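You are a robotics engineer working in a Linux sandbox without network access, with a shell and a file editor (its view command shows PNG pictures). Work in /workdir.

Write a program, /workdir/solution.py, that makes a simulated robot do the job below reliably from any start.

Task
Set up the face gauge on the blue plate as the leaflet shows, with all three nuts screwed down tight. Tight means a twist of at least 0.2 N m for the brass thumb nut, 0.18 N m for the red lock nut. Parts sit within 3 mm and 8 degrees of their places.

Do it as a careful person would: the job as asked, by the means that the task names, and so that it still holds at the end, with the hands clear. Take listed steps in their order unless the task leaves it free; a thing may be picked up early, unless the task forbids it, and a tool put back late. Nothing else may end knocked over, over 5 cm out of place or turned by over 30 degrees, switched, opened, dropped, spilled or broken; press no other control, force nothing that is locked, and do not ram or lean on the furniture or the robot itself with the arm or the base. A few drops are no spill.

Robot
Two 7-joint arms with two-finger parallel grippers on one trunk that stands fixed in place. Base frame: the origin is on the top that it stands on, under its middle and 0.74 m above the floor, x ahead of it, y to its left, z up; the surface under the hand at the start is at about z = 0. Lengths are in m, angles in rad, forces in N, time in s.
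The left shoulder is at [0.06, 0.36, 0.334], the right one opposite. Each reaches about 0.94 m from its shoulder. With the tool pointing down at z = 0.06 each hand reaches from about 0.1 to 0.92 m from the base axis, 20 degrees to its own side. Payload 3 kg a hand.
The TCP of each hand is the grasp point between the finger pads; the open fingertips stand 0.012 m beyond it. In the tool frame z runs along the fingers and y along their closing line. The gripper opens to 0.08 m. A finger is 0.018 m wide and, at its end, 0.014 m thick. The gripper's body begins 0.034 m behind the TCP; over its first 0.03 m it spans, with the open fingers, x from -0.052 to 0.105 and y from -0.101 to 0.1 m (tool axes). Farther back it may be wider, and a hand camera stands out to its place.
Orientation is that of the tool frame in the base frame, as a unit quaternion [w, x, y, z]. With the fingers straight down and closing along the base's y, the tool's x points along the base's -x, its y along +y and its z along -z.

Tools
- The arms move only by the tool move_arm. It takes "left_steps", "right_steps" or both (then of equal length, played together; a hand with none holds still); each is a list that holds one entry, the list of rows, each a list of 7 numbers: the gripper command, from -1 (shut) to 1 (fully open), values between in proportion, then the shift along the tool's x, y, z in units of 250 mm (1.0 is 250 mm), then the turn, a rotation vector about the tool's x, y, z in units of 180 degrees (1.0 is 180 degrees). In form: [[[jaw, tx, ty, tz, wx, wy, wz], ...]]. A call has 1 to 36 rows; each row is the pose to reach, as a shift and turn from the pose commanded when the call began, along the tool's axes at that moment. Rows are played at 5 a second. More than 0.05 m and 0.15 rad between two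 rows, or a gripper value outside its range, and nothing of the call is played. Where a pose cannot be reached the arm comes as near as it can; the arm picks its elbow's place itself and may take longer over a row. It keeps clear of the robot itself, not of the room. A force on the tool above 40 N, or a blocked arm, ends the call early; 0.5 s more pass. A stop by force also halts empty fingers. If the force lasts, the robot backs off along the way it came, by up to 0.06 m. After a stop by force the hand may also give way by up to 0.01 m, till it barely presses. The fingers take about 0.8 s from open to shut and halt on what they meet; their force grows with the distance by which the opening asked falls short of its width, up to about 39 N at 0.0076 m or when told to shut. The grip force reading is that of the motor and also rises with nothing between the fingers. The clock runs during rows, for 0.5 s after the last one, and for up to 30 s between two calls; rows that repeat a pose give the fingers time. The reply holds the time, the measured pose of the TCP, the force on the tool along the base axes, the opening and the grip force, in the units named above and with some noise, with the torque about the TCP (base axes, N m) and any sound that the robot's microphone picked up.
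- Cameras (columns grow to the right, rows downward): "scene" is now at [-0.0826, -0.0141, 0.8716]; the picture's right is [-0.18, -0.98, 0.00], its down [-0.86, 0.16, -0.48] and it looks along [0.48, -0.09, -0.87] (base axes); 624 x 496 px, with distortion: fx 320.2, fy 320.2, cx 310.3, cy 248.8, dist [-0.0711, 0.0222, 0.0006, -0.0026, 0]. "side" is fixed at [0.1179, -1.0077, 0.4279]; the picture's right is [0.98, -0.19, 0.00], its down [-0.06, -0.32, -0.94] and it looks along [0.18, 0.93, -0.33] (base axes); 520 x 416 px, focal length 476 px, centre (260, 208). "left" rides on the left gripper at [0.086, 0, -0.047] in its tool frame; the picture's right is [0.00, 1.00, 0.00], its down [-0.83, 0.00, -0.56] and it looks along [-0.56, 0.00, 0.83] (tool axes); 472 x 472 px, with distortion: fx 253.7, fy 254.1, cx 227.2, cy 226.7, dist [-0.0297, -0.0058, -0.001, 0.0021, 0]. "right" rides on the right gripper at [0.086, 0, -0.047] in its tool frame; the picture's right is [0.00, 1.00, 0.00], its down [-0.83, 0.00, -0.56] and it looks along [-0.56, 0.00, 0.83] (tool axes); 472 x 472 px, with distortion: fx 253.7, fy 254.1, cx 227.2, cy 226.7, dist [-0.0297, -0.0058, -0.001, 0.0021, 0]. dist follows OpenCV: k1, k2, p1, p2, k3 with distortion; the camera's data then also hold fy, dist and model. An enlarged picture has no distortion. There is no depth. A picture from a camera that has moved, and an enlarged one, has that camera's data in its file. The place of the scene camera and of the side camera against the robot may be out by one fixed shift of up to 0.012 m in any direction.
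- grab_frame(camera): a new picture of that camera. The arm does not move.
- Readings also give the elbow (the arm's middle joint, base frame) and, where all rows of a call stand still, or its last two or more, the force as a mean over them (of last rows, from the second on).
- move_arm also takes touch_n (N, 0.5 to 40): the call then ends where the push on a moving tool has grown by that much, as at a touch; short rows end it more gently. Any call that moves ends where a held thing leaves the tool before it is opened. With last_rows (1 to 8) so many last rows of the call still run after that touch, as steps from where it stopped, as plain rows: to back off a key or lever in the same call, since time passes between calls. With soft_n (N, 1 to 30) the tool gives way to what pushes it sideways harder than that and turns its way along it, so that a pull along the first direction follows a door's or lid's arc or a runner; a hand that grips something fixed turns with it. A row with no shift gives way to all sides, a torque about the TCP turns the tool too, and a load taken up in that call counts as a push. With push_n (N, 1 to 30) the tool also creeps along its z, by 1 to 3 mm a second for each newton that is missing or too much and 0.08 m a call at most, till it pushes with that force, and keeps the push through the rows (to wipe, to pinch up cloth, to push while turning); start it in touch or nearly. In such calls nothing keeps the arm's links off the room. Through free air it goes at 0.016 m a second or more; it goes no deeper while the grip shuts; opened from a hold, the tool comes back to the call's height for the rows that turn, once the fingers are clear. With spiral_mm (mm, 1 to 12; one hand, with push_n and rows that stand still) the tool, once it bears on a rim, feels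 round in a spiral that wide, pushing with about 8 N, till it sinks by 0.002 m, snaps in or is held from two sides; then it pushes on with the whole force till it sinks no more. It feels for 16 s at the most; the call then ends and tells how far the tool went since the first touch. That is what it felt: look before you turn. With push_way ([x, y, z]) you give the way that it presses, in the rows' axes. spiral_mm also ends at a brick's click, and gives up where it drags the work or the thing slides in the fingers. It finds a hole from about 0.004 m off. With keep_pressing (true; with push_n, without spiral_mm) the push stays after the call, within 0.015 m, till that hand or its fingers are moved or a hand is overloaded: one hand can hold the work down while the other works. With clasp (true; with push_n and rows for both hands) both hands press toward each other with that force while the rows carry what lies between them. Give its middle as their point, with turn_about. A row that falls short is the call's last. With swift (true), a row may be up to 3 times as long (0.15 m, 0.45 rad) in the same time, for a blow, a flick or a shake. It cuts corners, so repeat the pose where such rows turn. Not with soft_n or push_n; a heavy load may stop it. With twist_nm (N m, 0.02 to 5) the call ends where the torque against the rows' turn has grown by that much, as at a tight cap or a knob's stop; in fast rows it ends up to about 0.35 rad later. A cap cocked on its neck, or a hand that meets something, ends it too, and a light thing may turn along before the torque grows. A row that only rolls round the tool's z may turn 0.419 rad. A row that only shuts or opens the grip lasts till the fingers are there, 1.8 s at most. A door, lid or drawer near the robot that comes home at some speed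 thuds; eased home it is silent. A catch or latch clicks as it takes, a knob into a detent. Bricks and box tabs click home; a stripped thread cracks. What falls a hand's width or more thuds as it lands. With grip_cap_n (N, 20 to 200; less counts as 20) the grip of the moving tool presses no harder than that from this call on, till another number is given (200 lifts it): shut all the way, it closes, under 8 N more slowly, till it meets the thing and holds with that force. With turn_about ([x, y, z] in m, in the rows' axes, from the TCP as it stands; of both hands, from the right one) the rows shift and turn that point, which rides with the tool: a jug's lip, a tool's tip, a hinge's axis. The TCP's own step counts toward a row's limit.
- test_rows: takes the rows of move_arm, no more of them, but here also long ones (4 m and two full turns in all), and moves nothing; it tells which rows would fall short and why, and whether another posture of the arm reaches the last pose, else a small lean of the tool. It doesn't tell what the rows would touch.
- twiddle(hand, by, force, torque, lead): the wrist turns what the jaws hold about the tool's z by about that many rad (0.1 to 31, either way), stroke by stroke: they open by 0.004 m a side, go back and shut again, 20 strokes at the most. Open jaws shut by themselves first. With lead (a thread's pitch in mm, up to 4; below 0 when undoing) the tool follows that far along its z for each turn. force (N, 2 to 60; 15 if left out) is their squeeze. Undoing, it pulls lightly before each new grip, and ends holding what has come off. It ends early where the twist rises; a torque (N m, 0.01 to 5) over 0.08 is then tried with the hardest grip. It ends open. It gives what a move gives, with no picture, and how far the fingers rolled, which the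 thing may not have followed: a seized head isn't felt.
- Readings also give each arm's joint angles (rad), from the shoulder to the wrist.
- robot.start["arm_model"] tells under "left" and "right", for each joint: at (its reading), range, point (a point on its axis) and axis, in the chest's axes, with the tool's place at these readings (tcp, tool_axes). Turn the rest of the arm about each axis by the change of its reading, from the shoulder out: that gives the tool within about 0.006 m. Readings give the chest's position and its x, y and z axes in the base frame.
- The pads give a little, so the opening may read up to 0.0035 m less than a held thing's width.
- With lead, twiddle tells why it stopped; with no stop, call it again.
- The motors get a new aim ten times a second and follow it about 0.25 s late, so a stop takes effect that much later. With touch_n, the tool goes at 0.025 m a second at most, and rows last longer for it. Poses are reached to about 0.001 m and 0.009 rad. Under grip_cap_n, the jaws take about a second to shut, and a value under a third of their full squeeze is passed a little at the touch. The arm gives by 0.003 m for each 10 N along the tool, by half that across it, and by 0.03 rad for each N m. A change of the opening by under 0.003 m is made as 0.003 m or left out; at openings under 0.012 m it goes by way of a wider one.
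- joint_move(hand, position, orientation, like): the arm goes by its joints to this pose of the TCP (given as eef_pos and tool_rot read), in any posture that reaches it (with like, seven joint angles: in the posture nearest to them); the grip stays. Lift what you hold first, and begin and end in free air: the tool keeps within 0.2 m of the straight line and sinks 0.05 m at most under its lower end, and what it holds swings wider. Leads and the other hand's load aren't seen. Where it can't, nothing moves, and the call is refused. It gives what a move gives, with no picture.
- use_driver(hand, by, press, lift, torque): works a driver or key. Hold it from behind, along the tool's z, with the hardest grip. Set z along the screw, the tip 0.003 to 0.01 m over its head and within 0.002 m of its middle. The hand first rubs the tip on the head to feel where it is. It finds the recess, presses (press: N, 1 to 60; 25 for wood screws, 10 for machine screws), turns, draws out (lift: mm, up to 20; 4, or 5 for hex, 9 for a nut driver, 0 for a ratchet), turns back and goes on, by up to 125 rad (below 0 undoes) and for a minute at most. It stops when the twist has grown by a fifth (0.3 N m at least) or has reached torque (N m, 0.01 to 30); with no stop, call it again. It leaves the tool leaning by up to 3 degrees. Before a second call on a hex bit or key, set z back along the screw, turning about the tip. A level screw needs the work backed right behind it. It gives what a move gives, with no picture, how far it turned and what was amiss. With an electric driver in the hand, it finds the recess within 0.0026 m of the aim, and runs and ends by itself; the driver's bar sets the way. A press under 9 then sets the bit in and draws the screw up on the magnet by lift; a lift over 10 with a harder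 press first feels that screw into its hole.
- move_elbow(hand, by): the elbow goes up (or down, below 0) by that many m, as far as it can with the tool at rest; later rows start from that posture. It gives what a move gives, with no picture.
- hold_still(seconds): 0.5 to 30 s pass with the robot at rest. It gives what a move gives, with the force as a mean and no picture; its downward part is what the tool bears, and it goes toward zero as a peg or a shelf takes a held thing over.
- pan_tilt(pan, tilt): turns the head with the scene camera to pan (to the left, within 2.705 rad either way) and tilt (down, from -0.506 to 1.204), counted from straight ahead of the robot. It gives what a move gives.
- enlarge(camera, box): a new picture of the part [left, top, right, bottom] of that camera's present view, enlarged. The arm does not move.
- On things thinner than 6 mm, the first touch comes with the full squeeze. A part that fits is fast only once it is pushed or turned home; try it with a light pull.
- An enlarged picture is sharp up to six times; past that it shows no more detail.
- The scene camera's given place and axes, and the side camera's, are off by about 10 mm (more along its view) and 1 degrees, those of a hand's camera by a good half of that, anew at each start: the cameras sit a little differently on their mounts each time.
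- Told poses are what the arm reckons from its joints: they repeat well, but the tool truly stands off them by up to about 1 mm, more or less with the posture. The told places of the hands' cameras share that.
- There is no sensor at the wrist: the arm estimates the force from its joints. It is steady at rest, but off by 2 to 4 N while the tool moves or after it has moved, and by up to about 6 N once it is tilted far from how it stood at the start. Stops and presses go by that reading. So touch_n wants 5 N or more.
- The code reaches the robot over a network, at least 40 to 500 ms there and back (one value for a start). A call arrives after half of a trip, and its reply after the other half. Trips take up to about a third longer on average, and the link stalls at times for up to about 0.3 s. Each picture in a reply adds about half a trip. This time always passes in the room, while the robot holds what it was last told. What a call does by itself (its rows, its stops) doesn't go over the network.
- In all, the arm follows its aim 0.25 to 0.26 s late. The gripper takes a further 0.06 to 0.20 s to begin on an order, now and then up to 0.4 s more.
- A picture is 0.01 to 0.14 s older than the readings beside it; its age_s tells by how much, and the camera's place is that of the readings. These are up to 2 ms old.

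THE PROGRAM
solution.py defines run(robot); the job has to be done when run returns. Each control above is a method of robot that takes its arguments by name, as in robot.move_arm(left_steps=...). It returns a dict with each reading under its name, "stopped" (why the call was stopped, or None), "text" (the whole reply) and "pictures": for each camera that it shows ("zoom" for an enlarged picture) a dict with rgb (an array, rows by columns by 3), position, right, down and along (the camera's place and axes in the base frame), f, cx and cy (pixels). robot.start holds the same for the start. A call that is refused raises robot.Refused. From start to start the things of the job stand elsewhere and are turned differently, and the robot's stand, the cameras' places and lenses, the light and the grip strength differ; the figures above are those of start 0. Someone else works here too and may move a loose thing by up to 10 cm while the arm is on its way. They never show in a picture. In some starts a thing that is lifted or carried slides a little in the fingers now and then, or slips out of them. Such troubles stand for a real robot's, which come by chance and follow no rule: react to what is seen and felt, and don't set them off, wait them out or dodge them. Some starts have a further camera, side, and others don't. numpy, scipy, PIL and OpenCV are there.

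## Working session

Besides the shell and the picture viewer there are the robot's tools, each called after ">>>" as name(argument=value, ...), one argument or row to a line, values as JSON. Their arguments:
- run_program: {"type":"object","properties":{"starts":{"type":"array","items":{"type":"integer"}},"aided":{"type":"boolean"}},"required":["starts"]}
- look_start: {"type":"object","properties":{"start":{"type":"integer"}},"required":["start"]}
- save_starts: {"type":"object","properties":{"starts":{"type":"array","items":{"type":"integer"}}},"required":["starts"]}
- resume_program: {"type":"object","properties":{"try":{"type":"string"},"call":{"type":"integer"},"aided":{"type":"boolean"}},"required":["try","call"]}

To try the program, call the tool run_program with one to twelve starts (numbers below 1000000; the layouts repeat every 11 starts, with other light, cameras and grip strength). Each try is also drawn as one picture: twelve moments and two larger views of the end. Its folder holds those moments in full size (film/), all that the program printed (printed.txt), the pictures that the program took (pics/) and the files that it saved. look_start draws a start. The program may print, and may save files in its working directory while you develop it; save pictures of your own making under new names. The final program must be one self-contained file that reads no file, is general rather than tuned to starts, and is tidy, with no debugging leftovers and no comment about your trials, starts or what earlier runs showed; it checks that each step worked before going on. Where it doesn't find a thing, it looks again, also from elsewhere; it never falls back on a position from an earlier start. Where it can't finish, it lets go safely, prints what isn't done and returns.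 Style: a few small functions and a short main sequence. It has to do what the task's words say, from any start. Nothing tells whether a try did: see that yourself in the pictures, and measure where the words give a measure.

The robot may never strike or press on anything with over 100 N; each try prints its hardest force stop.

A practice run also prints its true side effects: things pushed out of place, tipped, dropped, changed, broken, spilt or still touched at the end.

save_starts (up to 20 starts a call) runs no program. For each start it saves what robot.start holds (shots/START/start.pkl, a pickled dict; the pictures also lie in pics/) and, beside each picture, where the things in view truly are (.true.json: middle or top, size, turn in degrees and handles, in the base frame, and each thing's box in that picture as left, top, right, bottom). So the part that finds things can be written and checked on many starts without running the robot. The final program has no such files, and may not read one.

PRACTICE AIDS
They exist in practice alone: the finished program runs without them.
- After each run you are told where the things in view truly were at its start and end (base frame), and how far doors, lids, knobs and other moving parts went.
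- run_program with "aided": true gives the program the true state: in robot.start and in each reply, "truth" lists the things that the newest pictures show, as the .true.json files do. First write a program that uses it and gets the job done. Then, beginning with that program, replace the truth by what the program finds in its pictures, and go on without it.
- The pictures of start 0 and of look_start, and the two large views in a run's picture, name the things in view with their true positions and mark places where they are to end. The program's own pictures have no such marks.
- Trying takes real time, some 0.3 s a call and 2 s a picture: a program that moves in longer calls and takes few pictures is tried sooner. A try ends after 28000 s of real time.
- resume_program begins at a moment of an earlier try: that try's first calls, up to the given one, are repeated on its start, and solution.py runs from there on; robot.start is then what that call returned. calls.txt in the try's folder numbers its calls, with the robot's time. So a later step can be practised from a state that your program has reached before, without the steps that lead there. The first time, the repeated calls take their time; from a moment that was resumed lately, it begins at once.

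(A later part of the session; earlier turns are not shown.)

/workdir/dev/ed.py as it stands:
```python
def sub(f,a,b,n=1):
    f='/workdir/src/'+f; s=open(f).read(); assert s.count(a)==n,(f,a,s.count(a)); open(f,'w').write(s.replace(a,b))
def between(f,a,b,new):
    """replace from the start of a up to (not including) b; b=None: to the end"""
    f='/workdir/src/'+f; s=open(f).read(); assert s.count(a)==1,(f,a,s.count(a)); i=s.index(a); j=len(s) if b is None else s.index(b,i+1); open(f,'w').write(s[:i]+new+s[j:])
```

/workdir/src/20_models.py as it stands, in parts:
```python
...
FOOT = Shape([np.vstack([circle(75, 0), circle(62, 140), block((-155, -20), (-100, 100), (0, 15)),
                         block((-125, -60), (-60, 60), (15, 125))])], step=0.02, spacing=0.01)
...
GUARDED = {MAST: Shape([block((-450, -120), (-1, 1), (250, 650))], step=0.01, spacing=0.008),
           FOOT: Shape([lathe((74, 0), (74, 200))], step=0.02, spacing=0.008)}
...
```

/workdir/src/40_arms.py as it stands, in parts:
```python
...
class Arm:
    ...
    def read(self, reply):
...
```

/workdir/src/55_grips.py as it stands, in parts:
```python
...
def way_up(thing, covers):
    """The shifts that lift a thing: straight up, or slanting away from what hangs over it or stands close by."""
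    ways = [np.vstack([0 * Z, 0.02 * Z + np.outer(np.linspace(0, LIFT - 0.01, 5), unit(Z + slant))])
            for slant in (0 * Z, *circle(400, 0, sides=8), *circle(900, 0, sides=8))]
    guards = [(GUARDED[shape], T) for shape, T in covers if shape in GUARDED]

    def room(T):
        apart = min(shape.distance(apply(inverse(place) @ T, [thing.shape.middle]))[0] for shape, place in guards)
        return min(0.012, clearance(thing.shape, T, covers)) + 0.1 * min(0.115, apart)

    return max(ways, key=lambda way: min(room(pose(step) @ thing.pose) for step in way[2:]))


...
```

```bash
cd /workdir && cat src/25_kinds.py src/65_seats.py src/70_handling.py
```

```text
class Kind:
    """A kind of thing: its model, its paint, how many turns about z leave it the same, and which of its
    directions may point up: when it rests firmly, and when it is propped or poised."""

    def __init__(self, name, shape, paint, order, rests, others=()):
        self.name, self.shape, self.paint, self.order = name, shape, paint, order
        self.rests, self.ups = (list(unit(np.array(ups, float))) for ups in (rests, [*rests, *others]))

    def lying(self, up, yaw, level=0.0):
        """Its pose over the origin when it rests on that level with that side up."""
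        return shift(z=level - (self.shape.corners @ up).min()) @ turn(yaw * Z) @ swing(up, Z)

    def nearest(self, T, like):
        """Of the poses that are the same as T for this kind, the one that is turned most like the other."""
        R = (inverse(T) @ like)[:2, :2]
        spin, step = math.atan2(R[1, 0] - R[0, 1], R[0, 0] + R[1, 1]), 2 * math.pi / self.order
        return T @ turn((spin if self.order == ROUND else round(spin / step) * step) * Z)

    def yaws(self, up):
        if self.order == ROUND and abs(up[2]) > 0.99:
            return [0.0]
        return np.linspace(0, 2 * math.pi, max(16, round(self.shape.radius * 900)), endpoint=False)


ROUND = 24
KINDS = {kind.name: kind for kind in (
    Kind("rack", RACK, "grey", 1, [Z]),
    Kind("stand", STAND, "grey", 1, [Z]),
    Kind("dial", DIAL, "black", 1, [(0, 4.43, 1), (0, -4.43, 1), (-0.42, 0, 1)], [(-0.12, 0, 1), X, (-0.66, 0, -1)]),
    Kind("column", COLUMN, "silver", 4, [X], [Z]),
    Kind("ring", RING, "mirror", ROUND, [Z], [X]),
    Kind("clamp", CLAMP, "black", 1, [Z, -Z, Y, -Y]),
    Kind("pilot", PILOT, "black", ROUND, [Z, X, -Z], [(1.2, 0, 1)]),
    Kind("red nut", RED_NUT, "red", ROUND, [Z, -Z], [X]),
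    Kind("brass nut", BRASS_NUT, "brass", ROUND, [Z, -Z], [X]),
    Kind("sleeve", SLEEVE, "silver", ROUND, [Z, X]),
    Kind("button", BUTTON, "silver", ROUND, [Z, X, -Z]))}
LOOKALIKES = [[KINDS[name] for name in names] for names in (
    ["rack"], ["stand"], ["dial"], ["column"], ["ring"], ["clamp", "pilot"], ["red nut"], ["brass nut"], ["sleeve", "button"])]
COUNTS = {"clamp": 2, "brass nut": 2, "sleeve": 2, "button": 3}
IN_RACK = shift(24.9 * MM, -14.7 * MM, 22 * MM)


# ---------------------------------------------------------------- the leaflet

class Seat:
    """Where a part belongs: on the plate or on the column (mm), how deep it goes in, and for a nut its thread and twist."""

    def __init__(self, name, x, y, z, depth, yaw=0, on_column=False, lead=0.0, twist=0.0):
        self.kind, self.place = KINDS[name], shift(x * MM, y * MM, z * MM) @ turn(yaw * DEG * Z)
        self.depth, self.on_column, self.lead, self.twist = depth * MM, on_column, lead, twist
        self.thing, self.slack = None, False

    def pose(self, plate, column):
        return (KINDS["column"].nearest(column, plate) if self.on_column else plate) @ self.place

    def fill(self, thing, T):
        self.thing, thing.seated, thing.pose = thing, True, T


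def leaflet_steps():
    """The seats of each step of the leaflet, in its order."""
    return [[Seat("button", *hole, 0, 12) for hole in BUTTON_HOLES],
            [Seat("pilot", 0, 0, 0, 15.4)],
            [Seat("ring", 0, 0, 12, 22)],
            [Seat("sleeve", *stud, 0, 51.4) for stud in STUDS],
            [Seat("clamp", *stud, 27.4, 24, yaw=-90 * np.sign(stud[1])) for stud in STUDS],
            [Seat("brass nut", *stud, 38.4, 13, lead=1.25, twist=0.2) for stud in STUDS],
            [Seat("column", *SOCKET, 0, 17)],
            [Seat("dial", 0, 0, 58.2, 26.2, on_column=True)],
            [Seat("red nut", 0, 0, 72.1, 12.3, on_column=True, lead=1.0, twist=0.18)]]


def seat_pose(bench, seat):
    column = next((thing.pose for thing in bench.things if thing.shape is COLUMN), None)
    return seat.pose(bench.plate, column)


def seat_station(bench, thing, seat, above=0.0):
    poses = shift(z=above) @ seat_pose(bench, seat) @ symmetries(thing.kind)
    return Station(bench, thing, poses, seat.depth, turning=seat.lead > 0)


def own_station(bench, thing):
    """Where a thing lies; one that is round and upright is taken as lined up with whatever stands nearest to it."""
    if thing.kind.order == ROUND and abs(thing.pose[2, 2]) > 0.99:
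        _, beside = min(bench.solids(thing), key=lambda solid: solid[0].distance(apply(inverse(solid[1]), [thing.middle()]))[0])
        thing.pose = thing.pose @ turn(np.sign(thing.pose[2, 2]) * (heading(beside) - heading(thing.pose)) * Z)
    return Station(bench, thing, thing.pose @ symmetries(thing.kind), taking=True)


def spare_station(bench, thing, near):
    """A free spot on the table a little way from a point, with all the ways in which a thing may be laid there."""
    spots = block(range(190, 461, 30), range(-420, 421, 30), [0])
    room = cKDTree(Obstacles(bench.solids()).points[:, :2]).query(spots[:, :2])[0] - thing.shape.radius
    spot = spots[np.argmin(np.abs(np.linalg.norm((spots - near)[:, :2], axis=1) - 0.06) - 10 * np.minimum(room, 0.09))]
    rests = [shift(z=0.5 * MM) @ thing.kind.lying(up, 0) @ S for up in thing.kind.rests
             for S in symmetries(thing.kind)[:1 if abs(up[2]) > 0.99 else None]]
    options = [(T, 0) for T in rests] + [(shift(z=2 * MM) @ T, 4) for T in rests if thing.in_hand is not None]
    if thing.in_hand is not None:
        # As a last resort it is let go just over the table, however it hangs from the fingers.
        reach = max(apply(thing.in_hand, thing.shape.corners)[:, 2].max(), 0.012)
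        options.append((shift(z=reach + 2 * MM) @ DOWN @ thing.in_hand, 20))
    options = [(turn(yaw * DEG * Z) @ T, cost) for T, cost in options for yaw in range(0, 360, 30)]
    poses = [shift(*(spot - apply(T, thing.shape.middle))[:2]) @ T for T, _ in options]
    return Station(bench, thing, poses, costs=np.array([cost for _, cost in options]))


def plan_pick(bench, thing, seat):
    """The hold with which to pick up a thing so that it can go to its seat, by a hand-over if need be; or None."""
    source, target = own_station(bench, thing), seat_station(bench, thing, seat)
    best = one_handed(bench.arms, thing.kind, source, target)
    log("direct", best and best[0])  # DEBUG
    if not best or best[0] > 14:
        best = two_handed(bench, thing.kind, ranked(thing.kind, source),
                          lambda grip: [hold for hold in (source.hold(arm, grip) for arm in bench.arms) if hold], target,
                          best[0] - 2 if best else TOO_COSTLY) or best
        log("relay", best and (best[0], *map(describe, best[2:])))  # DEBUG


def plan_shift(bench, thing):
    """The hold with which to pick up a thing so that it can be laid on a free spot; or None."""
    best = one_handed(bench.arms, thing.kind, own_station(bench, thing), spare_station(bench, thing, thing.middle()))


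# ---------------------------------------------------------------- close looks

def inspect(bench, arm, thing):
    """Sets right the poses of a loose thing and its neighbours from a close look; the thing is lost if it is not there."""
    view = arm.look(thing.corners(), border=0.025)
    for other in bench.loose():
        if other is not thing and view.inside(view.project(other.corners())).mean() > 0.3:
            score, T = Finder(view, bench.solids(other)).best(other.kind, other.pose)
            if score > 0.5 and gap(T, other.pose)[0] < 5 * MM:
                other.pose = T
    finder = Finder(view, bench.solids(thing))
    options = finder.polished(thing.kind, thing.pose, 0) + finder.candidates(thing.kind, finder.view.project(thing.middle()).astype(int), 0.012)
    options += finder.polished(thing.kind, max(options, key=lambda option: option[0])[1], 0.01)
    score, T = max(options, key=lambda option: option[0])
    log("inspect", view.number, thing.kind.name, [round(float(s), 2) for s, _ in options], ((apply(T, thing.shape.middle) - thing.middle()) / MM).round(1), T[2, :3].round(2))  # DEBUG
    if score < 0.42:
        bench.ghosts.append(thing.middle())
        raise Lost(thing, thing.middle(), f"the {thing.kind.name} is not where it was seen")
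    thing.pose, thing.examined = thing.kind.nearest(T, thing.pose), True


IN_FINGERS = np.array([2 * MM, 0.2 * MM, 2 * MM, 0.01, 0.1, 0.01])


def measure_load(bench, arm):
    """Finds how the held part really sits between the fingers."""
    thing = arm.load
    view = arm.look(apply(arm.tool @ thing.in_hand, thing.shape.corners), border=0.008).within(arm.tool)
    view = view.reduced(9000 / view.scale(np.zeros(3)))
    starts = [np.eye(4)] + [shift(x * MM, 0, z * MM) @ turn(pitch * Y)
                            for x, z, pitch in itertools.product((0, -3, 3), (0, 3, 6, 9), (0, -0.25, 0.25))]
    options = []
    for start in starts:
        T = fit([view], thing.shape, start @ thing.in_hand, IN_FINGERS, (14, 10, 7, 5, 4, 3, 2))
        options.append((support([view], thing.shape, T), T))
        if options[0][0] > 0.55:
            break
    score, T = max(options, key=lambda option: option[0])
    log("in hand", view.number, thing.kind.name, score, len(options), (change(thing.in_hand, T) / [MM, MM, MM, DEG, DEG, DEG]).round(2))  # DEBUG
    if score > 0.3:
        thing.in_hand = thing.kind.nearest(T, thing.in_hand)


NEARLY = np.array([MM, MM, 0.5 * MM, 0.002, 0.002, 0.004])
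ON_POST = np.array([0.3 * MM, 0.3 * MM, 2 * MM, 0.008, 0.008, 0.02])
ON_COLUMN = np.array([MM, MM, 2 * MM, 0.03, 0.03, 0.03])
IN_SOCKET = np.array([0.1 * MM, 0.1 * MM, 0.1 * MM, 0.005, 0.005, 0.01])


def sight_column(bench, arm, plate, held):
    """The column's pose; as it has play in its socket, a view from above makes it true at the threaded tip."""
    column = next(thing for thing in bench.things if thing.shape is COLUMN)
    view = arm.look(column.corners(), border=0.005)
    view, covers, start = view.reduced(7000 / view.scale(column.middle())), held + bench.solids(column), plate @ inverse(bench.plate) @ column.pose
    T = fit([view], COLUMN, start, IN_SOCKET, (10, 7, 5, 4, 3, 2, 2), covers)
    T = T if support([view], COLUMN, T, covers) > 0.35 else start
    tips = [fit([view], COLUMN_TIP, shift(x, y) @ T, NEARLY * [1, 1, 0.2, 0.1, 0.1, 0.1], (5, 4, 3, 2, 2), held)
            for x, y in itertools.product((0, -1.2 * MM, 1.2 * MM), repeat=2)]
    score, tip = max(((support([view], COLUMN_TIP, tip, held), tip) for tip in tips), key=lambda option: option[0])
    log("column", view.number, support([view], COLUMN, T, covers), (change(start, T) / [MM, MM, MM, DEG, DEG, DEG]).round(2), "tip", score, ((apply(tip, 0.08 * Z) - apply(start, 0.08 * Z)) / MM).round(2))  # DEBUG
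    return tip if score > 0.5 and view.pose[2, 2] < -0.6 else T


def sight_seat(bench, arm, seat):
    """The seat's pose as this arm has it from where it is now."""
    held = [(arm.load.shape, arm.tool @ arm.load.in_hand)] if arm.load else []
    view = arm.look([seat_pose(bench, seat)[:3, 3], apply(bench.plate, PLATE.middle * [1, 1, 0])], border=0.075)
    covers = held + [solid for solid in bench.solids() if solid[0] is not PLATE]
    plate = fit([view], PLATE, bench.plate, NEARLY, (7, 5, 4, 3, 2, 2), covers)
    log("plate", view.number, support([view], PLATE, plate, covers), (change(bench.plate, plate) / [MM, MM, MM, DEG, DEG, DEG]).round(2))  # DEBUG
    if support([view], PLATE, plate, covers) < 0.3 or gap(plate, bench.plate)[0] > 3 * MM:
        plate = bench.plate
    return seat.pose(plate, sight_column(bench, arm, plate, held) if seat.on_column else None)


def height_in_seat(bench, arm, thing, seat):
    """Looks for a thing in its seat or part of the way into it; sets its pose and gives its height, or None."""
    covers, start = bench.solids(thing), thing.kind.nearest(sight_seat(bench, arm, seat), thing.pose)
    view = arm.look([apply(shift(z=up) @ start, thing.shape.corners) for up in (0, seat.depth)], border=0.01)
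    view, options = view.reduced(4500 / view.scale(start[:3, 3])), []
    for up in np.arange(0, seat.depth + MM, 3 * MM):
        T = fit([view], thing.shape, shift(z=up) @ start, ON_COLUMN if seat.on_column else ON_POST, (10, 8, 6, 5, 4, 3, 2, 2), covers)
        if np.linalg.norm(change(start, T)[:2]) < 3.5 * MM:
            options.append((support([view], thing.shape, T, covers) - 0.05 * (T[2, 3] - start[2, 3] > 2 * MM), T))
    score, T = max(options, key=lambda option: option[0], default=(0, start))
    log("seated", view.number, score, (change(start, T) / [MM, MM, MM, DEG, DEG, DEG]).round(2), "t", arm.reply["t"])  # DEBUG
    if score < 0.38:
        return None
    thing.pose = T
    return T[2, 3] - start[2, 3]
```

```bash
cd /workdir && cat src/75_taking.py src/80_job.py src/90_main.py
```

```text
# ---------------------------------------------------------------- taking and leaving

HOME = 1.8 * MM


def close_in(arm, T):
    """Takes the open hand along its fingers to T, feeling for anything in the way; tells whether it got there."""
    start, before = arm.tool.copy(), T @ shift(z=-SET_BACK)
    if not arm.can_move(before, T):
        log("cannot", arm.name)  # DEBUG
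        return False
    if arm.move(before, touch_n=12):
        arm.settle(before)
        arm.slide(T[:3, 3] - before[:3, 3], pace=0.004, hold=2, touch_n=8)
    log("in", arm.reply["stopped"], (change(T, arm.tool) / [MM, MM, MM, DEG, DEG, DEG]).round(2))  # DEBUG
    if gap(arm.tool, T)[0] < 2.5 * MM:
        return True
    arm.move(before, start)
    return False


def close_on(arm, thing, width):
    """Shuts the jaws on a thing; the reading that follows makes sure that it is between them."""
    arm.set_jaws(SHUT)
    log("closed", arm.name, arm.width / MM, "of", width / MM, arm.reply[f"{arm.name}_grasp_force"], arm.force)  # DEBUG
    if not width - 4.2 * MM < arm.width < width + 2.5 * MM:
        arm.set_jaws(max(arm.width, width) + 8 * MM)
        arm.move(arm.tool @ shift(z=-LOOK_BACK), pace=0.012)
        raise Lost(thing, thing.middle(), f"the fingers did not close on the {thing.kind.name}")
    arm.load, arm.span, thing.in_hand = thing, width, inverse(arm.tool) @ thing.pose


def let_go(arm, play):
    """Opens the jaws just enough and draws the hand back along its fingers."""
    arm.load = None
    arm.set_jaws(arm.span + play)
    arm.slide(-0.02 * arm.tool[:3, 2], pace=0.007, hold=0)
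    arm.slide((0.02 - LOOK_BACK) * arm.tool[:3, 2])


def leave(arm, play):
    """Lets go of the held thing where it is."""
    thing = arm.load
    thing.pose, thing.in_hand = arm.tool @ thing.in_hand, None
    let_go(arm, play)


def held_grip(arm):
    return Grip(inverse(arm.load.in_hand), arm.span, 0.0)


def approach(bench, hold):
    """Brings the arm to the start of a hold's way; a hold that it cannot get to is not tried again."""
    if not bench.bring(hold.arm, hold.joints, hold.station.spot):
        bench.barred.append(hold)
        raise Trouble(f"the {hold.arm.name} arm found no way")


def pick(bench, thing, hold, plan):
    """Picks up a thing. After each close look at it, plan() gives the hold anew."""
    for _ in range(4):
        arm = hold.arm
        log("hold", thing.kind.name, thing.middle(), arm.name, describe(hold.grip), hold.cost, hold.play)  # DEBUG
        approach(bench, hold)
        arm.set_jaws(hold.grip.width + hold.play)
        inspect(bench, arm, thing)
        last, hold = hold, plan()
        if hold is None:
            return
        if hold.arm is arm and np.less(gap(arm.tool, hold.station.way(hold.tool, True)[0]), (0.025, 0.3)).all():
            break
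    else:
        bench.barred.append(hold)
        return
    if abs(hold.grip.width + hold.play - last.grip.width - last.play) > MM:
        arm.set_jaws(hold.grip.width + hold.play)
    if not close_in(arm, hold.tool):
        bench.barred.append(hold)
        bench.doubt = thing.middle()
        raise Trouble(f"the hand did not get to the {thing.kind.name}")
    close_on(arm, thing, hold.grip.width)
    thing.tries = 0
    arm.slide(hold.station.rise[1], pace=0.007, hold=0)
    arm.slide(hold.station.rise[-1] - hold.station.rise[1])


def lower(arm, goal, above, force):
    """Lowers the held part from that height over its goal until it is there or bears on something; gives the height left."""
    tip = arm.load.in_hand[:3, 3]
    arm.move(shift(z=above) @ goal)
    arm.settle(shift(z=above) @ goal, tip)
    arm.slide(-(above + 0.3 * MM) * Z, pace=0.003, hold=2, touch_n=force)
    log("lowered", bool(arm.reply["stopped"]), ((apply(arm.tool, tip) - apply(goal, tip)) / MM).round(2), arm.force)  # DEBUG
    return arm.tool[2, 3] - goal[2, 3]


def feel_in(arm, goal):
    """Feels round for the hole with the part pressed on its rim; gives the height left."""
    arm.play(arm.rows([arm.tool], hold=3), push_n=10, spiral_mm=3, push_way=(-arm.tool[2, :3]).tolist())
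    log("spiral", arm.reply["stopped"], (change(goal, arm.tool)[:3] / MM).round(2), arm.force)  # DEBUG
    return arm.tool[2, 3] - goal[2, 3]


def press_home(arm, seat, goal):
    """Lowers the held part into its seat, feeling for the way in if it bears on the rim."""
    if lower(arm, goal, seat.depth + 0.004, 12) > HOME and feel_in(arm, goal) > HOME:
        name = arm.load.kind.name
        arm.slide((goal[2, 3] + seat.depth + 0.018 - arm.tool[2, 3]) * Z, pace=0.01)
        raise Trouble(f"the {name} did not go into its seat")


def twiddle(arm, seat, by):
    """Turns the nut between the jaws by so many radians at most; tells whether its twist has risen past what is asked."""
    arm.read(arm.robot.twiddle(hand=arm.name, by=by, force=15, torque=1.1 * seat.twist, lead=math.copysign(seat.lead, by)))
    arm.jaws = arm.span + TWIDDLE_PLAY
    log("twiddle", arm.tool[:3, 3], arm.force, arm.joints[6], arm.width, brief(arm.reply))  # DEBUG
    return "torque asked for" in (arm.reply["stopped"] or "")


def nip_up(arm, seat):
    """Gives a tight nut a slow last turn in the hardest grip, for a margin on its twist."""
    back = arm.tool @ turn(-0.6 * Z)
    if arm.can_move(back):
        arm.move(back)
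    arm.set_jaws(SHUT)
    log("nip from", arm.joints[6], arm.reply[f"{arm.name}_wrist_torque"], arm.reply[f"{arm.name}_grasp_force"], yaws(arm))  # DEBUG
    arm.move(*(arm.tool @ turn(step * Z) for step in np.linspace(0.05, 0.6, 12)), twist_nm=2 * seat.twist)
    log("nip to", arm.joints[6], arm.reply[f"{arm.name}_wrist_torque"], brief(arm.reply), yaws(arm))  # DEBUG


def run_down(arm, seat, goal):
    """Turns the nut down its thread, keeping the fingers level with it, and nips it up; tells whether it got tight."""
    level = arm.tool[2, 3]
    for _ in range(5):
        if twiddle(arm, seat, 31):
            nip_up(arm, seat)
            return True
        level = max(goal[2, 3], level - arm.reply["fingers rolled"] / (2 * math.pi) * seat.lead * MM)
        arm.slide((level - arm.tool[2, 3]) * Z)
    return False


def screw_down(bench, arm, seat, goal):
    """Sets the held nut on its thread and screws it down; tells whether it is tight at the foot of the thread."""
    if lower(arm, goal, seat.depth + 0.004, 6) > seat.depth - 2 * MM:
        feel_in(arm, goal)
    thing, grip = arm.load, held_grip(arm)
    thing.pose, thing.in_hand, arm.load = arm.tool @ thing.in_hand, None, None
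    for attempt in range(3):
        if attempt:
            if not close_in(arm, thing.pose @ shift(*-grip.tool[:2, 3]) @ grip.tool):
                continue
            twiddle(arm, seat, -2 * math.pi)
        tight = run_down(arm, seat, goal)
        thing.pose = thing.kind.nearest(thing.pose, arm.tool @ inverse(grip.tool))
        let_go(arm, TWIDDLE_PLAY)
        height = height_in_seat(bench, arm, thing, seat)
        if height is None and not tight:
            raise Lost(thing, goal[:3, 3], f"the {thing.kind.name} is not on its thread")
        if tight and (height or 0) < 4 * MM:
            return True
    return False


def insert(bench, arm, seat, hold):
    """Puts the held part in its seat, and makes sure by touch and by eye that it is home."""
    thing = arm.load
    thing.tries += 1
    approach(bench, hold)
    arm.move(shift(z=seat.depth + 0.018) @ hold.tool)
    place = sight_seat(bench, arm, seat)
    measure_load(bench, arm)
    goal = thing.kind.nearest(place, arm.tool @ thing.in_hand) @ inverse(thing.in_hand)
    if np.greater(gap(goal, hold.tool), (4 * MM, 0.06)).any():
        return
    if seat.lead:
        seat.slack = not screw_down(bench, arm, seat, goal)
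        return seat.fill(thing, seat_pose(bench, seat))
    press_home(arm, seat, goal)
    leave(arm, hold.play)
    height = height_in_seat(bench, arm, thing, seat)
    if height is None:
        raise Lost(thing, place[:3, 3], f"the {thing.kind.name} does not show in its seat")
    if height < 4 * MM:
        seat.fill(thing, seat_pose(bench, seat))


def put_down(bench, arm):
    """Lays the held thing on a free spot of the table."""
    thing = arm.load
    measure_load(bench, arm)
    hold = spare_station(bench, thing, arm.tool[:3, 3]).hold(arm, held_grip(arm))
    if hold is None:
        bench.barred.clear()
        raise Trouble(f"there is no room to lay the {thing.kind.name} down")
    approach(bench, hold)
    lower(arm, hold.tool, 0.012, 8)
    leave(arm, 10 * MM)
    thing.pose, thing.examined, thing.shifts = hold.tool @ inverse(hold.grip.tool), False, thing.shifts + 1
    thing.pose[2, 3] -= thing.corners()[:, 2].min()


def plan_take(bench, giver, target):
    """The grip with which the other hand can take the held thing over and bring it to the target, or None."""
    give = held_grip(giver)
    best = two_handed(bench, giver.load.kind, [(0.0, give)], lambda _: [Hold(0.0, giver, give)], target)
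    return best and best[2]


def hand_over(bench, giver, take, target):
    """Passes the held thing to the other hand."""
    thing, taker = giver.load, bench.other(giver)
    thing.tries += 1
    log("hand over", describe(held_grip(giver)), describe(take))  # DEBUG
    bench.park(taker)
    if not any(travel(giver, bench.obstacles(giver), joints) for _, _, joints in meetings(bench, giver, held_grip(giver), take)[:4]):
        raise Trouble("the hands found no place to meet")
    measure_load(bench, giver)
    T = giver.tool @ thing.in_hand
    way = [T @ take.tool @ shift(z=-back) for back in (LOOK_BACK, 0)]
    posture = crowding(held_grip(giver), take) < np.inf and bench.obstacles(taker).posture(taker, *way, hands=False)
    if not posture:
        raise Trouble("the other hand cannot come to the part")
    taker.set_jaws(take.width + 8 * MM)
    bench.go(taker, posture[1])
    view, covers = taker.look(apply(T, thing.shape.corners), border=0.012), [(fingers(round(giver.width, 4)), giver.tool)]
    view = view.reduced(6000 / view.scale(T[:3, 3]))
    seen = fit([view], thing.shape, T, NEARLY * [1, 1, 2, 3, 3, 1.5], (16, 12, 9, 7, 5, 4, 3, 2), covers)
    log("offered", view.number, support([view], thing.shape, seen, covers), (change(T, seen) / [MM, MM, MM, DEG, DEG, DEG]).round(2))  # DEBUG
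    thing.pose = thing.kind.nearest(seen, T) if support([view], thing.shape, seen, covers) > 0.3 else T
    giver.read(taker.reply)
    if not close_in(taker, thing.pose @ take.tool):
        raise Trouble("the other hand did not get to the part")
    close_on(taker, thing, take.width)
    giver.read(taker.reply)
    let_go(giver, 5 * MM)
    bench.park(giver)


# ---------------------------------------------------------------- the job

def find_in_seat(bench, seat):
    """Looks from some side whether a part that has gone missing is in the seat; tells whether it is."""
    thing = Thing(seat.kind, seat_pose(bench, seat))
    arm = take_vantage(bench, bench.arms, thing.middle(), 0.2, RANDOM.uniform(0, 2 * math.pi, 4))
    height = height_in_seat(bench, arm, thing, seat) if arm else None
    if height is not None:
        bench.things.append(thing)
        if height < 4 * MM and not seat.lead:
            seat.fill(thing, seat_pose(bench, seat))
    return height is not None


def find_again(bench, seat):
    """Looks for what was lost or moved: in the seat and close by first, then with the head, then all over the bench."""
    place = seat_pose(bench, seat)[:3, 3]
    near, bench.doubt = place if bench.doubt is None else bench.doubt, None
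    kinds = [kind for kind in KINDS.values() if kind.name in PINCHES and bench.missing(kind)]
    if seat.kind in kinds and np.linalg.norm((near - place)[:2]) < 0.08 and any(find_in_seat(bench, seat) for _ in range(2)):
        return
    if kinds:
        glance(bench, near)
    if not kinds or any(bench.missing(kind) for kind in kinds):
        survey(bench, bench_picture(bench), (0.6, 0.38))
    search(bench, [seat.kind, *kinds], near)
    if not bench.loose(seat.kind):
        raise Trouble(f"no {seat.kind.name} was found")


def examine(bench, thing):
    """Takes a close look at a thing from wherever a hand's camera can see it."""
    thing.examined = True
    arm = take_vantage(bench, bench.arms, thing.middle(), 0.2)
    if arm:
        inspect(bench, arm, thing)


def shift_aside(bench, thing):
    """Moves a loose thing to a free spot; tells whether there was a way to."""
    hold = thing.kind.name in PINCHES and plan_shift(bench, thing)
    if hold:
        log("shift aside", thing.kind.name)  # DEBUG
        pick(bench, thing, hold, lambda: plan_shift(bench, thing))
        if hold.arm.load or bench.other(hold.arm).load:
            put_down(bench, bench.holder())
    return bool(hold)


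def in_the_way(bench, seat):
    """The loose things that lie where the seat's part has to go."""
    place = seat_pose(bench, seat)
    return [thing for thing in bench.loose() if any(
        clearance(thing.shape, thing.pose, [(seat.kind.shape, shift(z=up) @ place)]) < 2 * MM for up in (0, seat.depth / 2, seat.depth))]


def make_way(bench, seat, things):
    """Moves one thing that may be keeping these parts from the seat: one on or near the seat, one near them, or one of them."""
    crowded = not one_handed(bench.arms, seat.kind, seat_station(bench, things[0], seat))
    spots = np.array([seat_pose(bench, seat)[:3, 3]] if crowded else [thing.middle() for thing in things])
    apart = {other: np.linalg.norm(spots - other.middle(), axis=1).min() - other.shape.radius for other in bench.loose()}
    nearby = sorted((other for other in apart if apart[other] < 0.08), key=lambda other: (other.shifts, other not in things, apart[other]))
    if not any(shift_aside(bench, other) for other in in_the_way(bench, seat) or nearby):
        bench.barred.clear()
        bench.doubt = spots[0]
        raise Trouble(f"there is no way to take the {seat.kind.name}")


def fetch(bench, seat):
    """Picks up a part for the seat, or else moves what keeps it from that."""
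    place, blocking = seat_pose(bench, seat)[:3, 3], in_the_way(bench, seat)
    things = sorted(bench.loose(seat.kind), key=lambda thing: np.linalg.norm(thing.middle() - place) - thing.pose[2, 2] - 3 * (thing in blocking))
    for thing in things:
        hold = set(blocking) <= {thing} and plan_pick(bench, thing, seat)
        if hold:
            return pick(bench, thing, hold, lambda: plan_pick(bench, thing, seat))
    unsure = next((thing for thing in blocking or things if not thing.examined), None)
    return examine(bench, unsure) if unsure else make_way(bench, seat, things)


def deliver(bench, arm, seat):
    """Takes the held thing one stage nearer to the seat: into it, into the other hand, or to a better place to be gripped."""
    if arm.load.kind is not seat.kind or arm.load.tries >= 3:
        return put_down(bench, arm)
    target = seat_station(bench, arm.load, seat, above=MM)
    hold = target.hold(arm, held_grip(arm))
    log("deliver", hold and hold.cost, describe(held_grip(arm)))  # DEBUG
    if not hold or hold.cost > 14:
        measure_load(bench, arm)
        hold, take = target.hold(arm, held_grip(arm)), plan_take(bench, arm, target)
        if take and (not hold or hold.cost > 14):
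            return hand_over(bench, arm, take, target)
    return insert(bench, arm, seat, hold) if hold else put_down(bench, arm)


def recover(bench, seat, trouble):
    """Lifts the hands clear of the work, and forgets where a lost thing was."""
    if isinstance(trouble, Lost) and not bench.holder():
        bench.things.remove(trouble.thing)
        bench.doubt, bench.unsure = trouble.near, [(seat.kind.shape, seat_pose(bench, seat))]
    for arm in bench.arms:
        if arm.tool[2, 3] < 0.1:
            arm.slide((0.1 - arm.tool[2, 3]) * Z, pace=0.015, touch_n=10)


def install(bench, seat):
    """Gets a part into its seat, going on from whatever state each stage leaves."""
    trouble = None
    for _ in range(40):
        try:
            if trouble:
                pending, trouble = trouble, None
                recover(bench, seat, pending)
            if bench.holder():
                deliver(bench, bench.holder(), seat)
            elif bench.doubt is not None or not bench.loose(seat.kind):
                find_again(bench, seat)
            else:
                fetch(bench, seat)
        except (Trouble, bench.robot.Refused) as error:
            trouble = error
            print(f"{seat.kind.name}: {error}")
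            log("TROUBLE", error)  # DEBUG
        if seat.thing:
            bench.barred.clear()
            bench.unsure = []
            return
    raise Trouble(f"the {seat.kind.name} could not be fitted")


def clear_away(bench):
    """Lays down whatever is still held and takes both hands away from the work."""
    for _ in range(3):
        try:
            if bench.holder():
                put_down(bench, bench.holder())
            for arm in bench.arms:
                bench.park(arm)
            return
        except (Trouble, bench.robot.Refused) as error:
            print(error)


def run(robot):
    bench = Bench(robot)
    seats = [seat for step in leaflet_steps() for seat in step]
    try:
        get_bearings(bench)
        for seat in seats:
            install(bench, seat)
    except (Trouble, robot.Refused) as error:
        print(error)
    clear_away(bench)
    undone = [f"a {seat.kind.name} is not {'tight' if seat.thing else 'fitted'}" for seat in seats if seat.slack or not seat.thing]
    print("Not done: " + "; ".join(undone) if undone else "The face gauge is set up and its three nuts are tight.")
```

```bash
cd /workdir && python - <<'EOF'
exec(open('/workdir/dev/ed.py').read())
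sub('55_grips.py','''guards = [(GUARDED[shape], T) for shape, T in covers if shape in GUARDED]''','''guards = [(GUARDED[FOOT] if shape is FOOT else shape, T) for shape, T in covers if shape in GUARDED]''')
EOF
export OMP_NUM_THREADS=1; (timeout 500 python dev/t57.py 7:ring:0 8:dial:0 5:pilot:0 > /tmp/a.txt 2>&1 &) ; timeout 500 python dev/t57.py 3:ring:0 3:red_nut:0 5:red_nut:0 '4:clamp:*' '6:clamp:*' > /tmp/b.txt 2>&1; cat /tmp/a.txt /tmp/b.txt
```

```text
7:ring:0 [-0.025 -0.18   0.008] right tcp [-1.9, 0.0, 16.2] z [0.26, 0.0, -0.97] x [-1.0, 0.0, -0.3] w 52 c 1.4 cost 3.1 slant [0.   0.   0.08] [ 2.13  0.26 -0.52  2.68 -2.6  -0.53  0.05] route None s 6 1
3:ring:0 [ 0.181 -0.348  0.008] left tcp [-15.5, 0.0, 17.9] z [0.39, 0.0, -0.92] x [-0.9, 0.0, -0.4] w 51 c 7.7 cost 5.1 slant [0.04  0.    0.065] [ 0.7   1.22  0.87  1.13 -0.47  1.2  -1.76] route 2 s 9 0
3:red_nut:0 [ 0.068 -0.187  0.007] left tcp [-0.0, 0.0, 16.5] z [0.0, 0.0, -1.0] x [-1.0, 0.0, -0.0] w 25 c 1.5 cost 1.2 slant [0.    0.04  0.065] [ 0.73  0.45  0.76  2.34 -0.61  0.55  0.15] route 2 s 9 1
  shift
5:red_nut:0 [ 0.085 -0.228  0.007] left tcp [-2.9, 0.0, 15.9] z [0.39, 0.0, -0.92] x [-0.9, 0.0, -0.4] w 25 c 1.4 cost 4.3 slant [0.    0.04  0.065] [ 1.1   0.39  0.51  2.47  0.87 -0.1  -1.18] route 2 s 8 0
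4:clamp:* [ 0.383 -0.187  0.005] left tcp [-0.0, 0.0, 13.5] z [0.0, 0.0, -1.0] x [-1.0, 0.0, -0.0] w 22 c 0.7 cost 0.6 slant [0.   0.   0.08] [ 0.96  0.59  0.09  1.88 -0.08  0.67 -3.29] route 2 s 2 0
  shift
4:clamp:* [ 0.227 -0.319  0.005] left tcp [1.0, -0.0, 13.5] z [0.0, 0.0, -1.0] x [-0.0, 1.0, 0.0] w 60 c 1.1 cost 1.3 slant [0.04  0.    0.065] [ 0.72  0.96  0.72  1.48 -0.71  0.97 -1.48] route 2 s 2 0
  shift
6:clamp:* [ 0.175 -0.256  0.005] left tcp [1.0, -4.0, 13.5] z [0.0, 0.0, -1.0] x [-0.0, -1.0, -0.0] w 60 c 1.9 cost 2.8 slant [0.028 0.028 0.065] [ 1.26  0.52  0.07  2.02 -0.06  0.61 -0.95] route 2 s 2 1
6:clamp:* [ 0.356 -0.225  0.005] right tcp [-0.0, 0.0, 13.5] z [0.0, 0.0, -1.0] x [-1.0, 0.0, -0.0] w 22 c 0.7 cost 1.0 slant [0.   0.   0.08] [ 0.37 -0.05  0.07  2.95  0.02  0.24  1.41] route 1 s 0 0
```

```bash
cd /workdir && export OMP_NUM_THREADS=1; sleep 20; cat /tmp/a.txt; python dev/t50.py 7 ring 0; cat dev/t59.py
```

```text
7:ring:0 [-0.025 -0.18   0.008] right tcp [-1.9, 0.0, 16.2] z [0.26, 0.0, -0.97] x [-1.0, 0.0, -0.3] w 52 c 1.4 cost 3.1 slant [0.   0.   0.08] [ 2.13  0.26 -0.52  2.68 -2.6  -0.53  0.05] route None s 6 1
  shift
8:dial:0 [0.095 0.05  0.015] right tcp [-57.4, -0.2, 35.0] z [0.0, 0.97, 0.26] x [-0.0, -0.3, 1.0] w 16 c 2.1 cost 2.3 slant [0.04  0.    0.065] [ 0.61  0.46  0.7   2.24 -0.34  1.07  0.23] route 2 s 38 0
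[-0.02475907 -0.18033834  0.00762717]
14 left 0 [ 0.  0. -1.] [-0.5  0.9  0. ] 15 [ 14.  35. 320. 499.  44.] [-2.66 -1.5  -1.84  2.04 -1.63  1.3   1.47] 0.0 True
21 left 15 [-0.1 -0.2 -1. ] [-0.3 -0.9  0.3] 21 [ 28.  46. 270. 496.  46.] [-1.93 -0.87 -2.4   1.94  1.88 -0.53  0.97] 0.0 True
20 left 23 [-0.2 -0.3 -0.9] [-0.5 -0.8  0.4] 20 [ 38.  73. 272. 537.  66.] [ 1.37  0.7   0.13  2.02 -2.12 -0.18 -1.63] 0.0 True
7 left 45 [-0.4 -0.6 -0.7] [-0.4 -0.6  0.7] 7 [ 15.  60. 259. 524.  68.] [-2.08 -0.75 -2.55  2.08  2.78  0.25 -0.33] inf True
26 right 0 [ 0.  0. -1.] [-0.3  1.   0. ] 26 [ 83.  54.  52. 830. 350.] [ 2.82  0.31 -0.38  2.91  2.03  0.13  1.72] 0.0 False
22 right 15 [-0.1 -0.2 -1. ] [-0.5 -0.8  0.3] 22 [ 58.  55.  52. 772. 315.] [ 2.07  0.19  0.04  3.    1.24  0.23 -0.18] 0.0 True
20 right 23 [-0.2 -0.3 -0.9] [-0.5 -0.8  0.4] 20 [ 38.  53.  57. 745. 285.] [1.34 0.21 0.54 3.01 0.71 0.29 0.12] 0.0 True
7 right 45 [-0.4 -0.6 -0.7] [-0.4 -0.6  0.7] 7 [ 15.  65.  68. 713. 266.] [0.77 0.45 0.76 2.9  0.12 0.61 0.42] inf True
exec(open('/workdir/dev/t50.py').read().split("if __name__")[0])
b=make(7); th=b.loose(KINDS['ring'])[0]
for a in b.arms: a.joints=PARKED.copy(); a.tool=a.frames(a.joints)[0,-1]; a.jaws=a.width=0.04
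st=own_station(b,th); rows=[]
for least,g in ranked(th.kind,st):
    if least>12: break
    for a in b.arms:
        h=st.hold(a,g)
        if h: rows.append((g.cost+h.cost,h))
rows.sort(key=lambda r:r[0])
for name in ('left','right'):
  for c,h in [r for r in rows if r[1].arm.name==name][:6]:
    a=h.arm; ob=b.obstacles(a); F=a.frames(h.joints)[0]; r=route(a,ob,h.joints,[])
    print(round(c,1),a.name,describe(h.grip),'z',h.tool[:3,2].round(1),'x',h.tool[:3,0].round(1),h.joints.round(2),'elbow',F[3,:3,3].round(2),(ob.arm_gaps(a,h.joints)*1000).round(),round(ob.hand_gaps(a,F[-1]).min()*1000),'route',r and len(r),flush=True)
```

```bash
cd /workdir && export OMP_NUM_THREADS=1; timeout 550 python dev/t59.py; cat /tmp/a.txt | tail -1
```

```text
4.2 left tcp [2.9, 0.0, 15.9] z [-0.39, 0.0, -0.92] x [-0.9, 0.0, 0.4] w 52 c 1.4 z [-0.2 -0.3 -0.9] x [-0.5 -0.8  0.4] [ 1.61  0.51 -0.15  2.11 -2.12 -0.35 -1.54] elbow [0.06 0.13 0.57] [[ 38. 168. 251. 518.  71.]] 24 route 4
4.3 left tcp [-2.9, 0.0, 15.9] z [0.39, 0.0, -0.92] x [-0.9, 0.0, -0.4] w 52 c 1.4 z [-0.2 -0.3 -0.9] x [ 0.5  0.8 -0.4] [ 1.6   0.51 -0.14  2.11 -2.13 -0.35  1.61] elbow [0.06 0.13 0.57] [[ 38. 168. 251. 517.  71.]] 11 route 3
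5.0 left tcp [-0.8, 0.0, 17.5] z [-0.39, 0.0, -0.92] x [-0.9, 0.0, 0.4] w 52 c 2.3 z [-0.2 -0.3 -0.9] x [-0.5 -0.8  0.4] [ 1.61  0.51 -0.15  2.11 -2.12 -0.35 -1.54] elbow [0.06 0.13 0.57] [[ 38. 168. 251. 518.  71.]] 24 route 3
5.1 left tcp [0.8, 0.0, 17.5] z [0.39, 0.0, -0.92] x [-0.9, 0.0, -0.4] w 52 c 2.3 z [-0.2 -0.3 -0.9] x [ 0.5  0.8 -0.4] [ 1.6   0.51 -0.14  2.11 -2.13 -0.35  1.61] elbow [0.06 0.13 0.57] [[ 38. 168. 251. 517.  71.]] 11 route 3
6.6 left tcp [1.9, 0.0, 16.2] z [-0.26, 0.0, -0.97] x [-1.0, 0.0, 0.3] w 52 c 1.4 z [-0.1 -0.2 -1. ] x [-0.5 -0.8  0.3] [ 1.93  0.63 -0.42  1.89 -2.4  -0.55 -1.1 ] elbow [0.01 0.12 0.55] [[ 15.  45. 261. 461.  21.]] 34 route None
6.6 left tcp [0.3, 0.0, 17.5] z [-0.5, 0.0, -0.87] x [-0.9, 0.0, 0.5] w 52 c 2.2 z [-0.2 -0.4 -0.9] x [-0.4 -0.8  0.5] [ 0.85  0.58  0.6   2.22 -2.28 -0.06 -1.64] elbow [0.18 0.16 0.56] [[ 27. 155. 228. 555.  85.]] 4 route 3
4.5 right tcp [-1.9, 0.0, 16.2] z [0.26, 0.0, -0.97] x [-1.0, 0.0, -0.3] w 52 c 1.4 z [-0.1 -0.2 -1. ] x [ 0.5  0.8 -0.3] [ 2.13  0.26 -0.52  2.68 -2.6  -0.53  0.05] elbow [ 0.02 -0.21  0.62] [[ 23. 178.  54. 685. 237.]] 29 route None
4.5 right tcp [2.9, 0.0, 15.9] z [-0.39, 0.0, -0.92] x [-0.9, 0.0, 0.4] w 52 c 1.4 z [ 0.3 -0.3 -0.9] x [ 0.7 -0.7  0.4] [ 0.23  0.74  1.59  2.9  -1.02  1.11  0.5 ] elbow [ 0.25 -0.23  0.57] [[ 47.  13.  58. 740. 297.]] 15 route None
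4.7 right tcp [-2.9, 0.0, 15.9] z [0.39, 0.0, -0.92] x [-0.9, 0.0, -0.4] w 52 c 1.4 z [ 0.3 -0.3 -0.9] x [-0.7  0.7 -0.4] [ 0.23  0.86  1.56  2.89 -1.09  1.21 -2.59] elbow [ 0.27 -0.22  0.54] [[ 45.  13.  61. 733. 300.]] 15 route None
4.8 right tcp [3.7, 0.0, 15.5] z [-0.5, 0.0, -0.87] x [-0.9, 0.0, 0.5] w 52 c 1.3 z [ 0.4 -0.2 -0.9] x [ 0.7 -0.4  0.5] [ 0.5   0.45  1.55  2.85 -0.81  1.03  0.24] elbow [ 0.14 -0.22  0.62] [[ 62.  22.  74. 750. 277.]] 19 route None
5.1 right tcp [1.9, 0.0, 16.2] z [-0.26, 0.0, -0.97] x [-1.0, 0.0, 0.3] w 52 c 1.4 z [-0.1 -0.2 -1. ] x [-0.5 -0.8  0.3] [ 1.98  0.24 -0.36  2.67 -2.67 -0.52 -3.01] elbow [ 0.03 -0.21  0.62] [[ 16. 178.  54. 683. 235.]] 34 route None
5.2 right tcp [1.9, 0.0, 14.8] z [0.26, 0.0, -0.97] x [-1.0, 0.0, -0.3] w 52 c 1.9 z [-0.1 -0.2 -1. ] x [ 0.5  0.8 -0.3] [ 2.13  0.26 -0.52  2.68 -2.6  -0.53  0.05] elbow [ 0.02 -0.21  0.62] [[ 23. 178.  54. 685. 237.]] 29 route None
5:pilot:0 [0.089 0.002 0.025] right tcp [3.7, 0.0, 28.5] z [-0.5, 0.0, -0.87] x [-0.9, 0.0, 0.5] w 24 c 1.4 cost 1.9 slant [0.04  0.    0.065] [-0.03  0.23  1.12  2.64  0.41  0.69  0.75] route 2 s 31 0
```

```bash
cd /workdir && cat dev/harness.py dev/exp3.py build.py; python build.py dev/harness.py dev/exp3.py; wc solution.py
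```

```text
def count_calls(robot, first=0):
    class Counting:
        calls = first
        def __getattr__(self, name):
            value = getattr(robot, name)
            if name in ("start", "Refused"): return value
            def call(**k):
                reply = value(**k)
                Counting.calls += 1
                LAST.update({k: v for k, v in reply.items() if k != 'pictures' and v is not None})
                return reply
            return call
    return Counting()

def save_state(bench, steps, tag):
    state = dict(plate=bench.plate, head=bench.head_mount, mounts=[a.mount for a in bench.arms], leaflet=bench.fixtures.get(LEAFLET), jaws=[a.jaws for a in bench.arms],
                 things=[(t.kind.name, t.pose, t.seated) for t in bench.things], seats=[[bench.things.index(s.thing) if s.thing in bench.things else None for s in step] for step in steps],
                 start={k: bench.robot.start[k] for k in ("arm_model", "chest position")}, calls=bench.robot.calls,
                 lens={a.name: {k: v for k, v in bench.robot.start["pictures"][a.name].items() if k in ("f", "cx", "cy")} for a in bench.arms})
    pickle.dump(state, open(f"state_{bench.robot.calls}.pkl", "wb")); log("STATE", tag, bench.robot.calls)

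def resumed(robot):
    import base64
    s = pickle.loads(base64.b64decode(STATE))
    robot.start.update(s["start"]); robot.start["pictures"] = {k: {**v, "rgb": np.zeros((472, 472, 3), np.uint8)} for k, v in s["lens"].items()}
    bench = Bench(count_calls(robot, s["calls"])); steps = leaflet_steps()
    del bench.fixtures[UNSEEN_PARTS], bench.fixtures[UNSEEN_LEAFLET]
    bench.plate, bench.head_mount = s["plate"], s["head"]; bench.fixtures[PLATE] = bench.fixtures[LABEL] = [s["plate"]]; bench.fixtures[LEAFLET] = s["leaflet"]
    for a, m, j in zip(bench.arms, s["mounts"], s["jaws"]): a.mount, a.jaws = m, j
    for name, T, seated in s["things"]:
        bench.things.append(Thing(KINDS[name], T)); bench.things[-1].seated = seated
    for step, ids in zip(steps, s["seats"]):
        for seat, i in zip(step, ids): seat.thing = None if i is None else bench.things[i]
    return bench, steps

def run(robot):
    import resource, traceback
    try:
        if "STATE" in globals():
            bench, steps = resumed(robot); LAST['bench'] = bench
        else:
            bench = Bench(count_calls(robot)); steps = leaflet_steps(); LAST['bench'] = bench
            get_bearings(bench); save_state(bench, steps, "bearings")
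        for step in steps:
            for seat in step:
                if not seat.thing:
                    install(bench, seat); save_state(bench, steps, seat.kind.name)
        log("DONE")
    except Exception:
        log("FAILED", traceback.format_exc())
    clear_away(bench)
    log("MEM", resource.getrusage(0).ru_maxrss // 1024)
import glob,sys
final='final' in sys.argv
extra=[a for a in sys.argv[1:] if a.endswith('.py')]
code=''.join(open(f).read() for f in sorted(glob.glob('/workdir/src/*.py'))+extra)
if final:
    code=''.join(l for l in code.splitlines(True) if '# DEBUG' not in l)
    import re; code=re.sub(r'\n{4,}','\n\n\n',code)
compile(code,'solution.py','exec'); open('/workdir/solution.py','w').write(code); print(len(code.splitlines()),'lines')
2212 lines
  2212  14557 115343 solution.py
```

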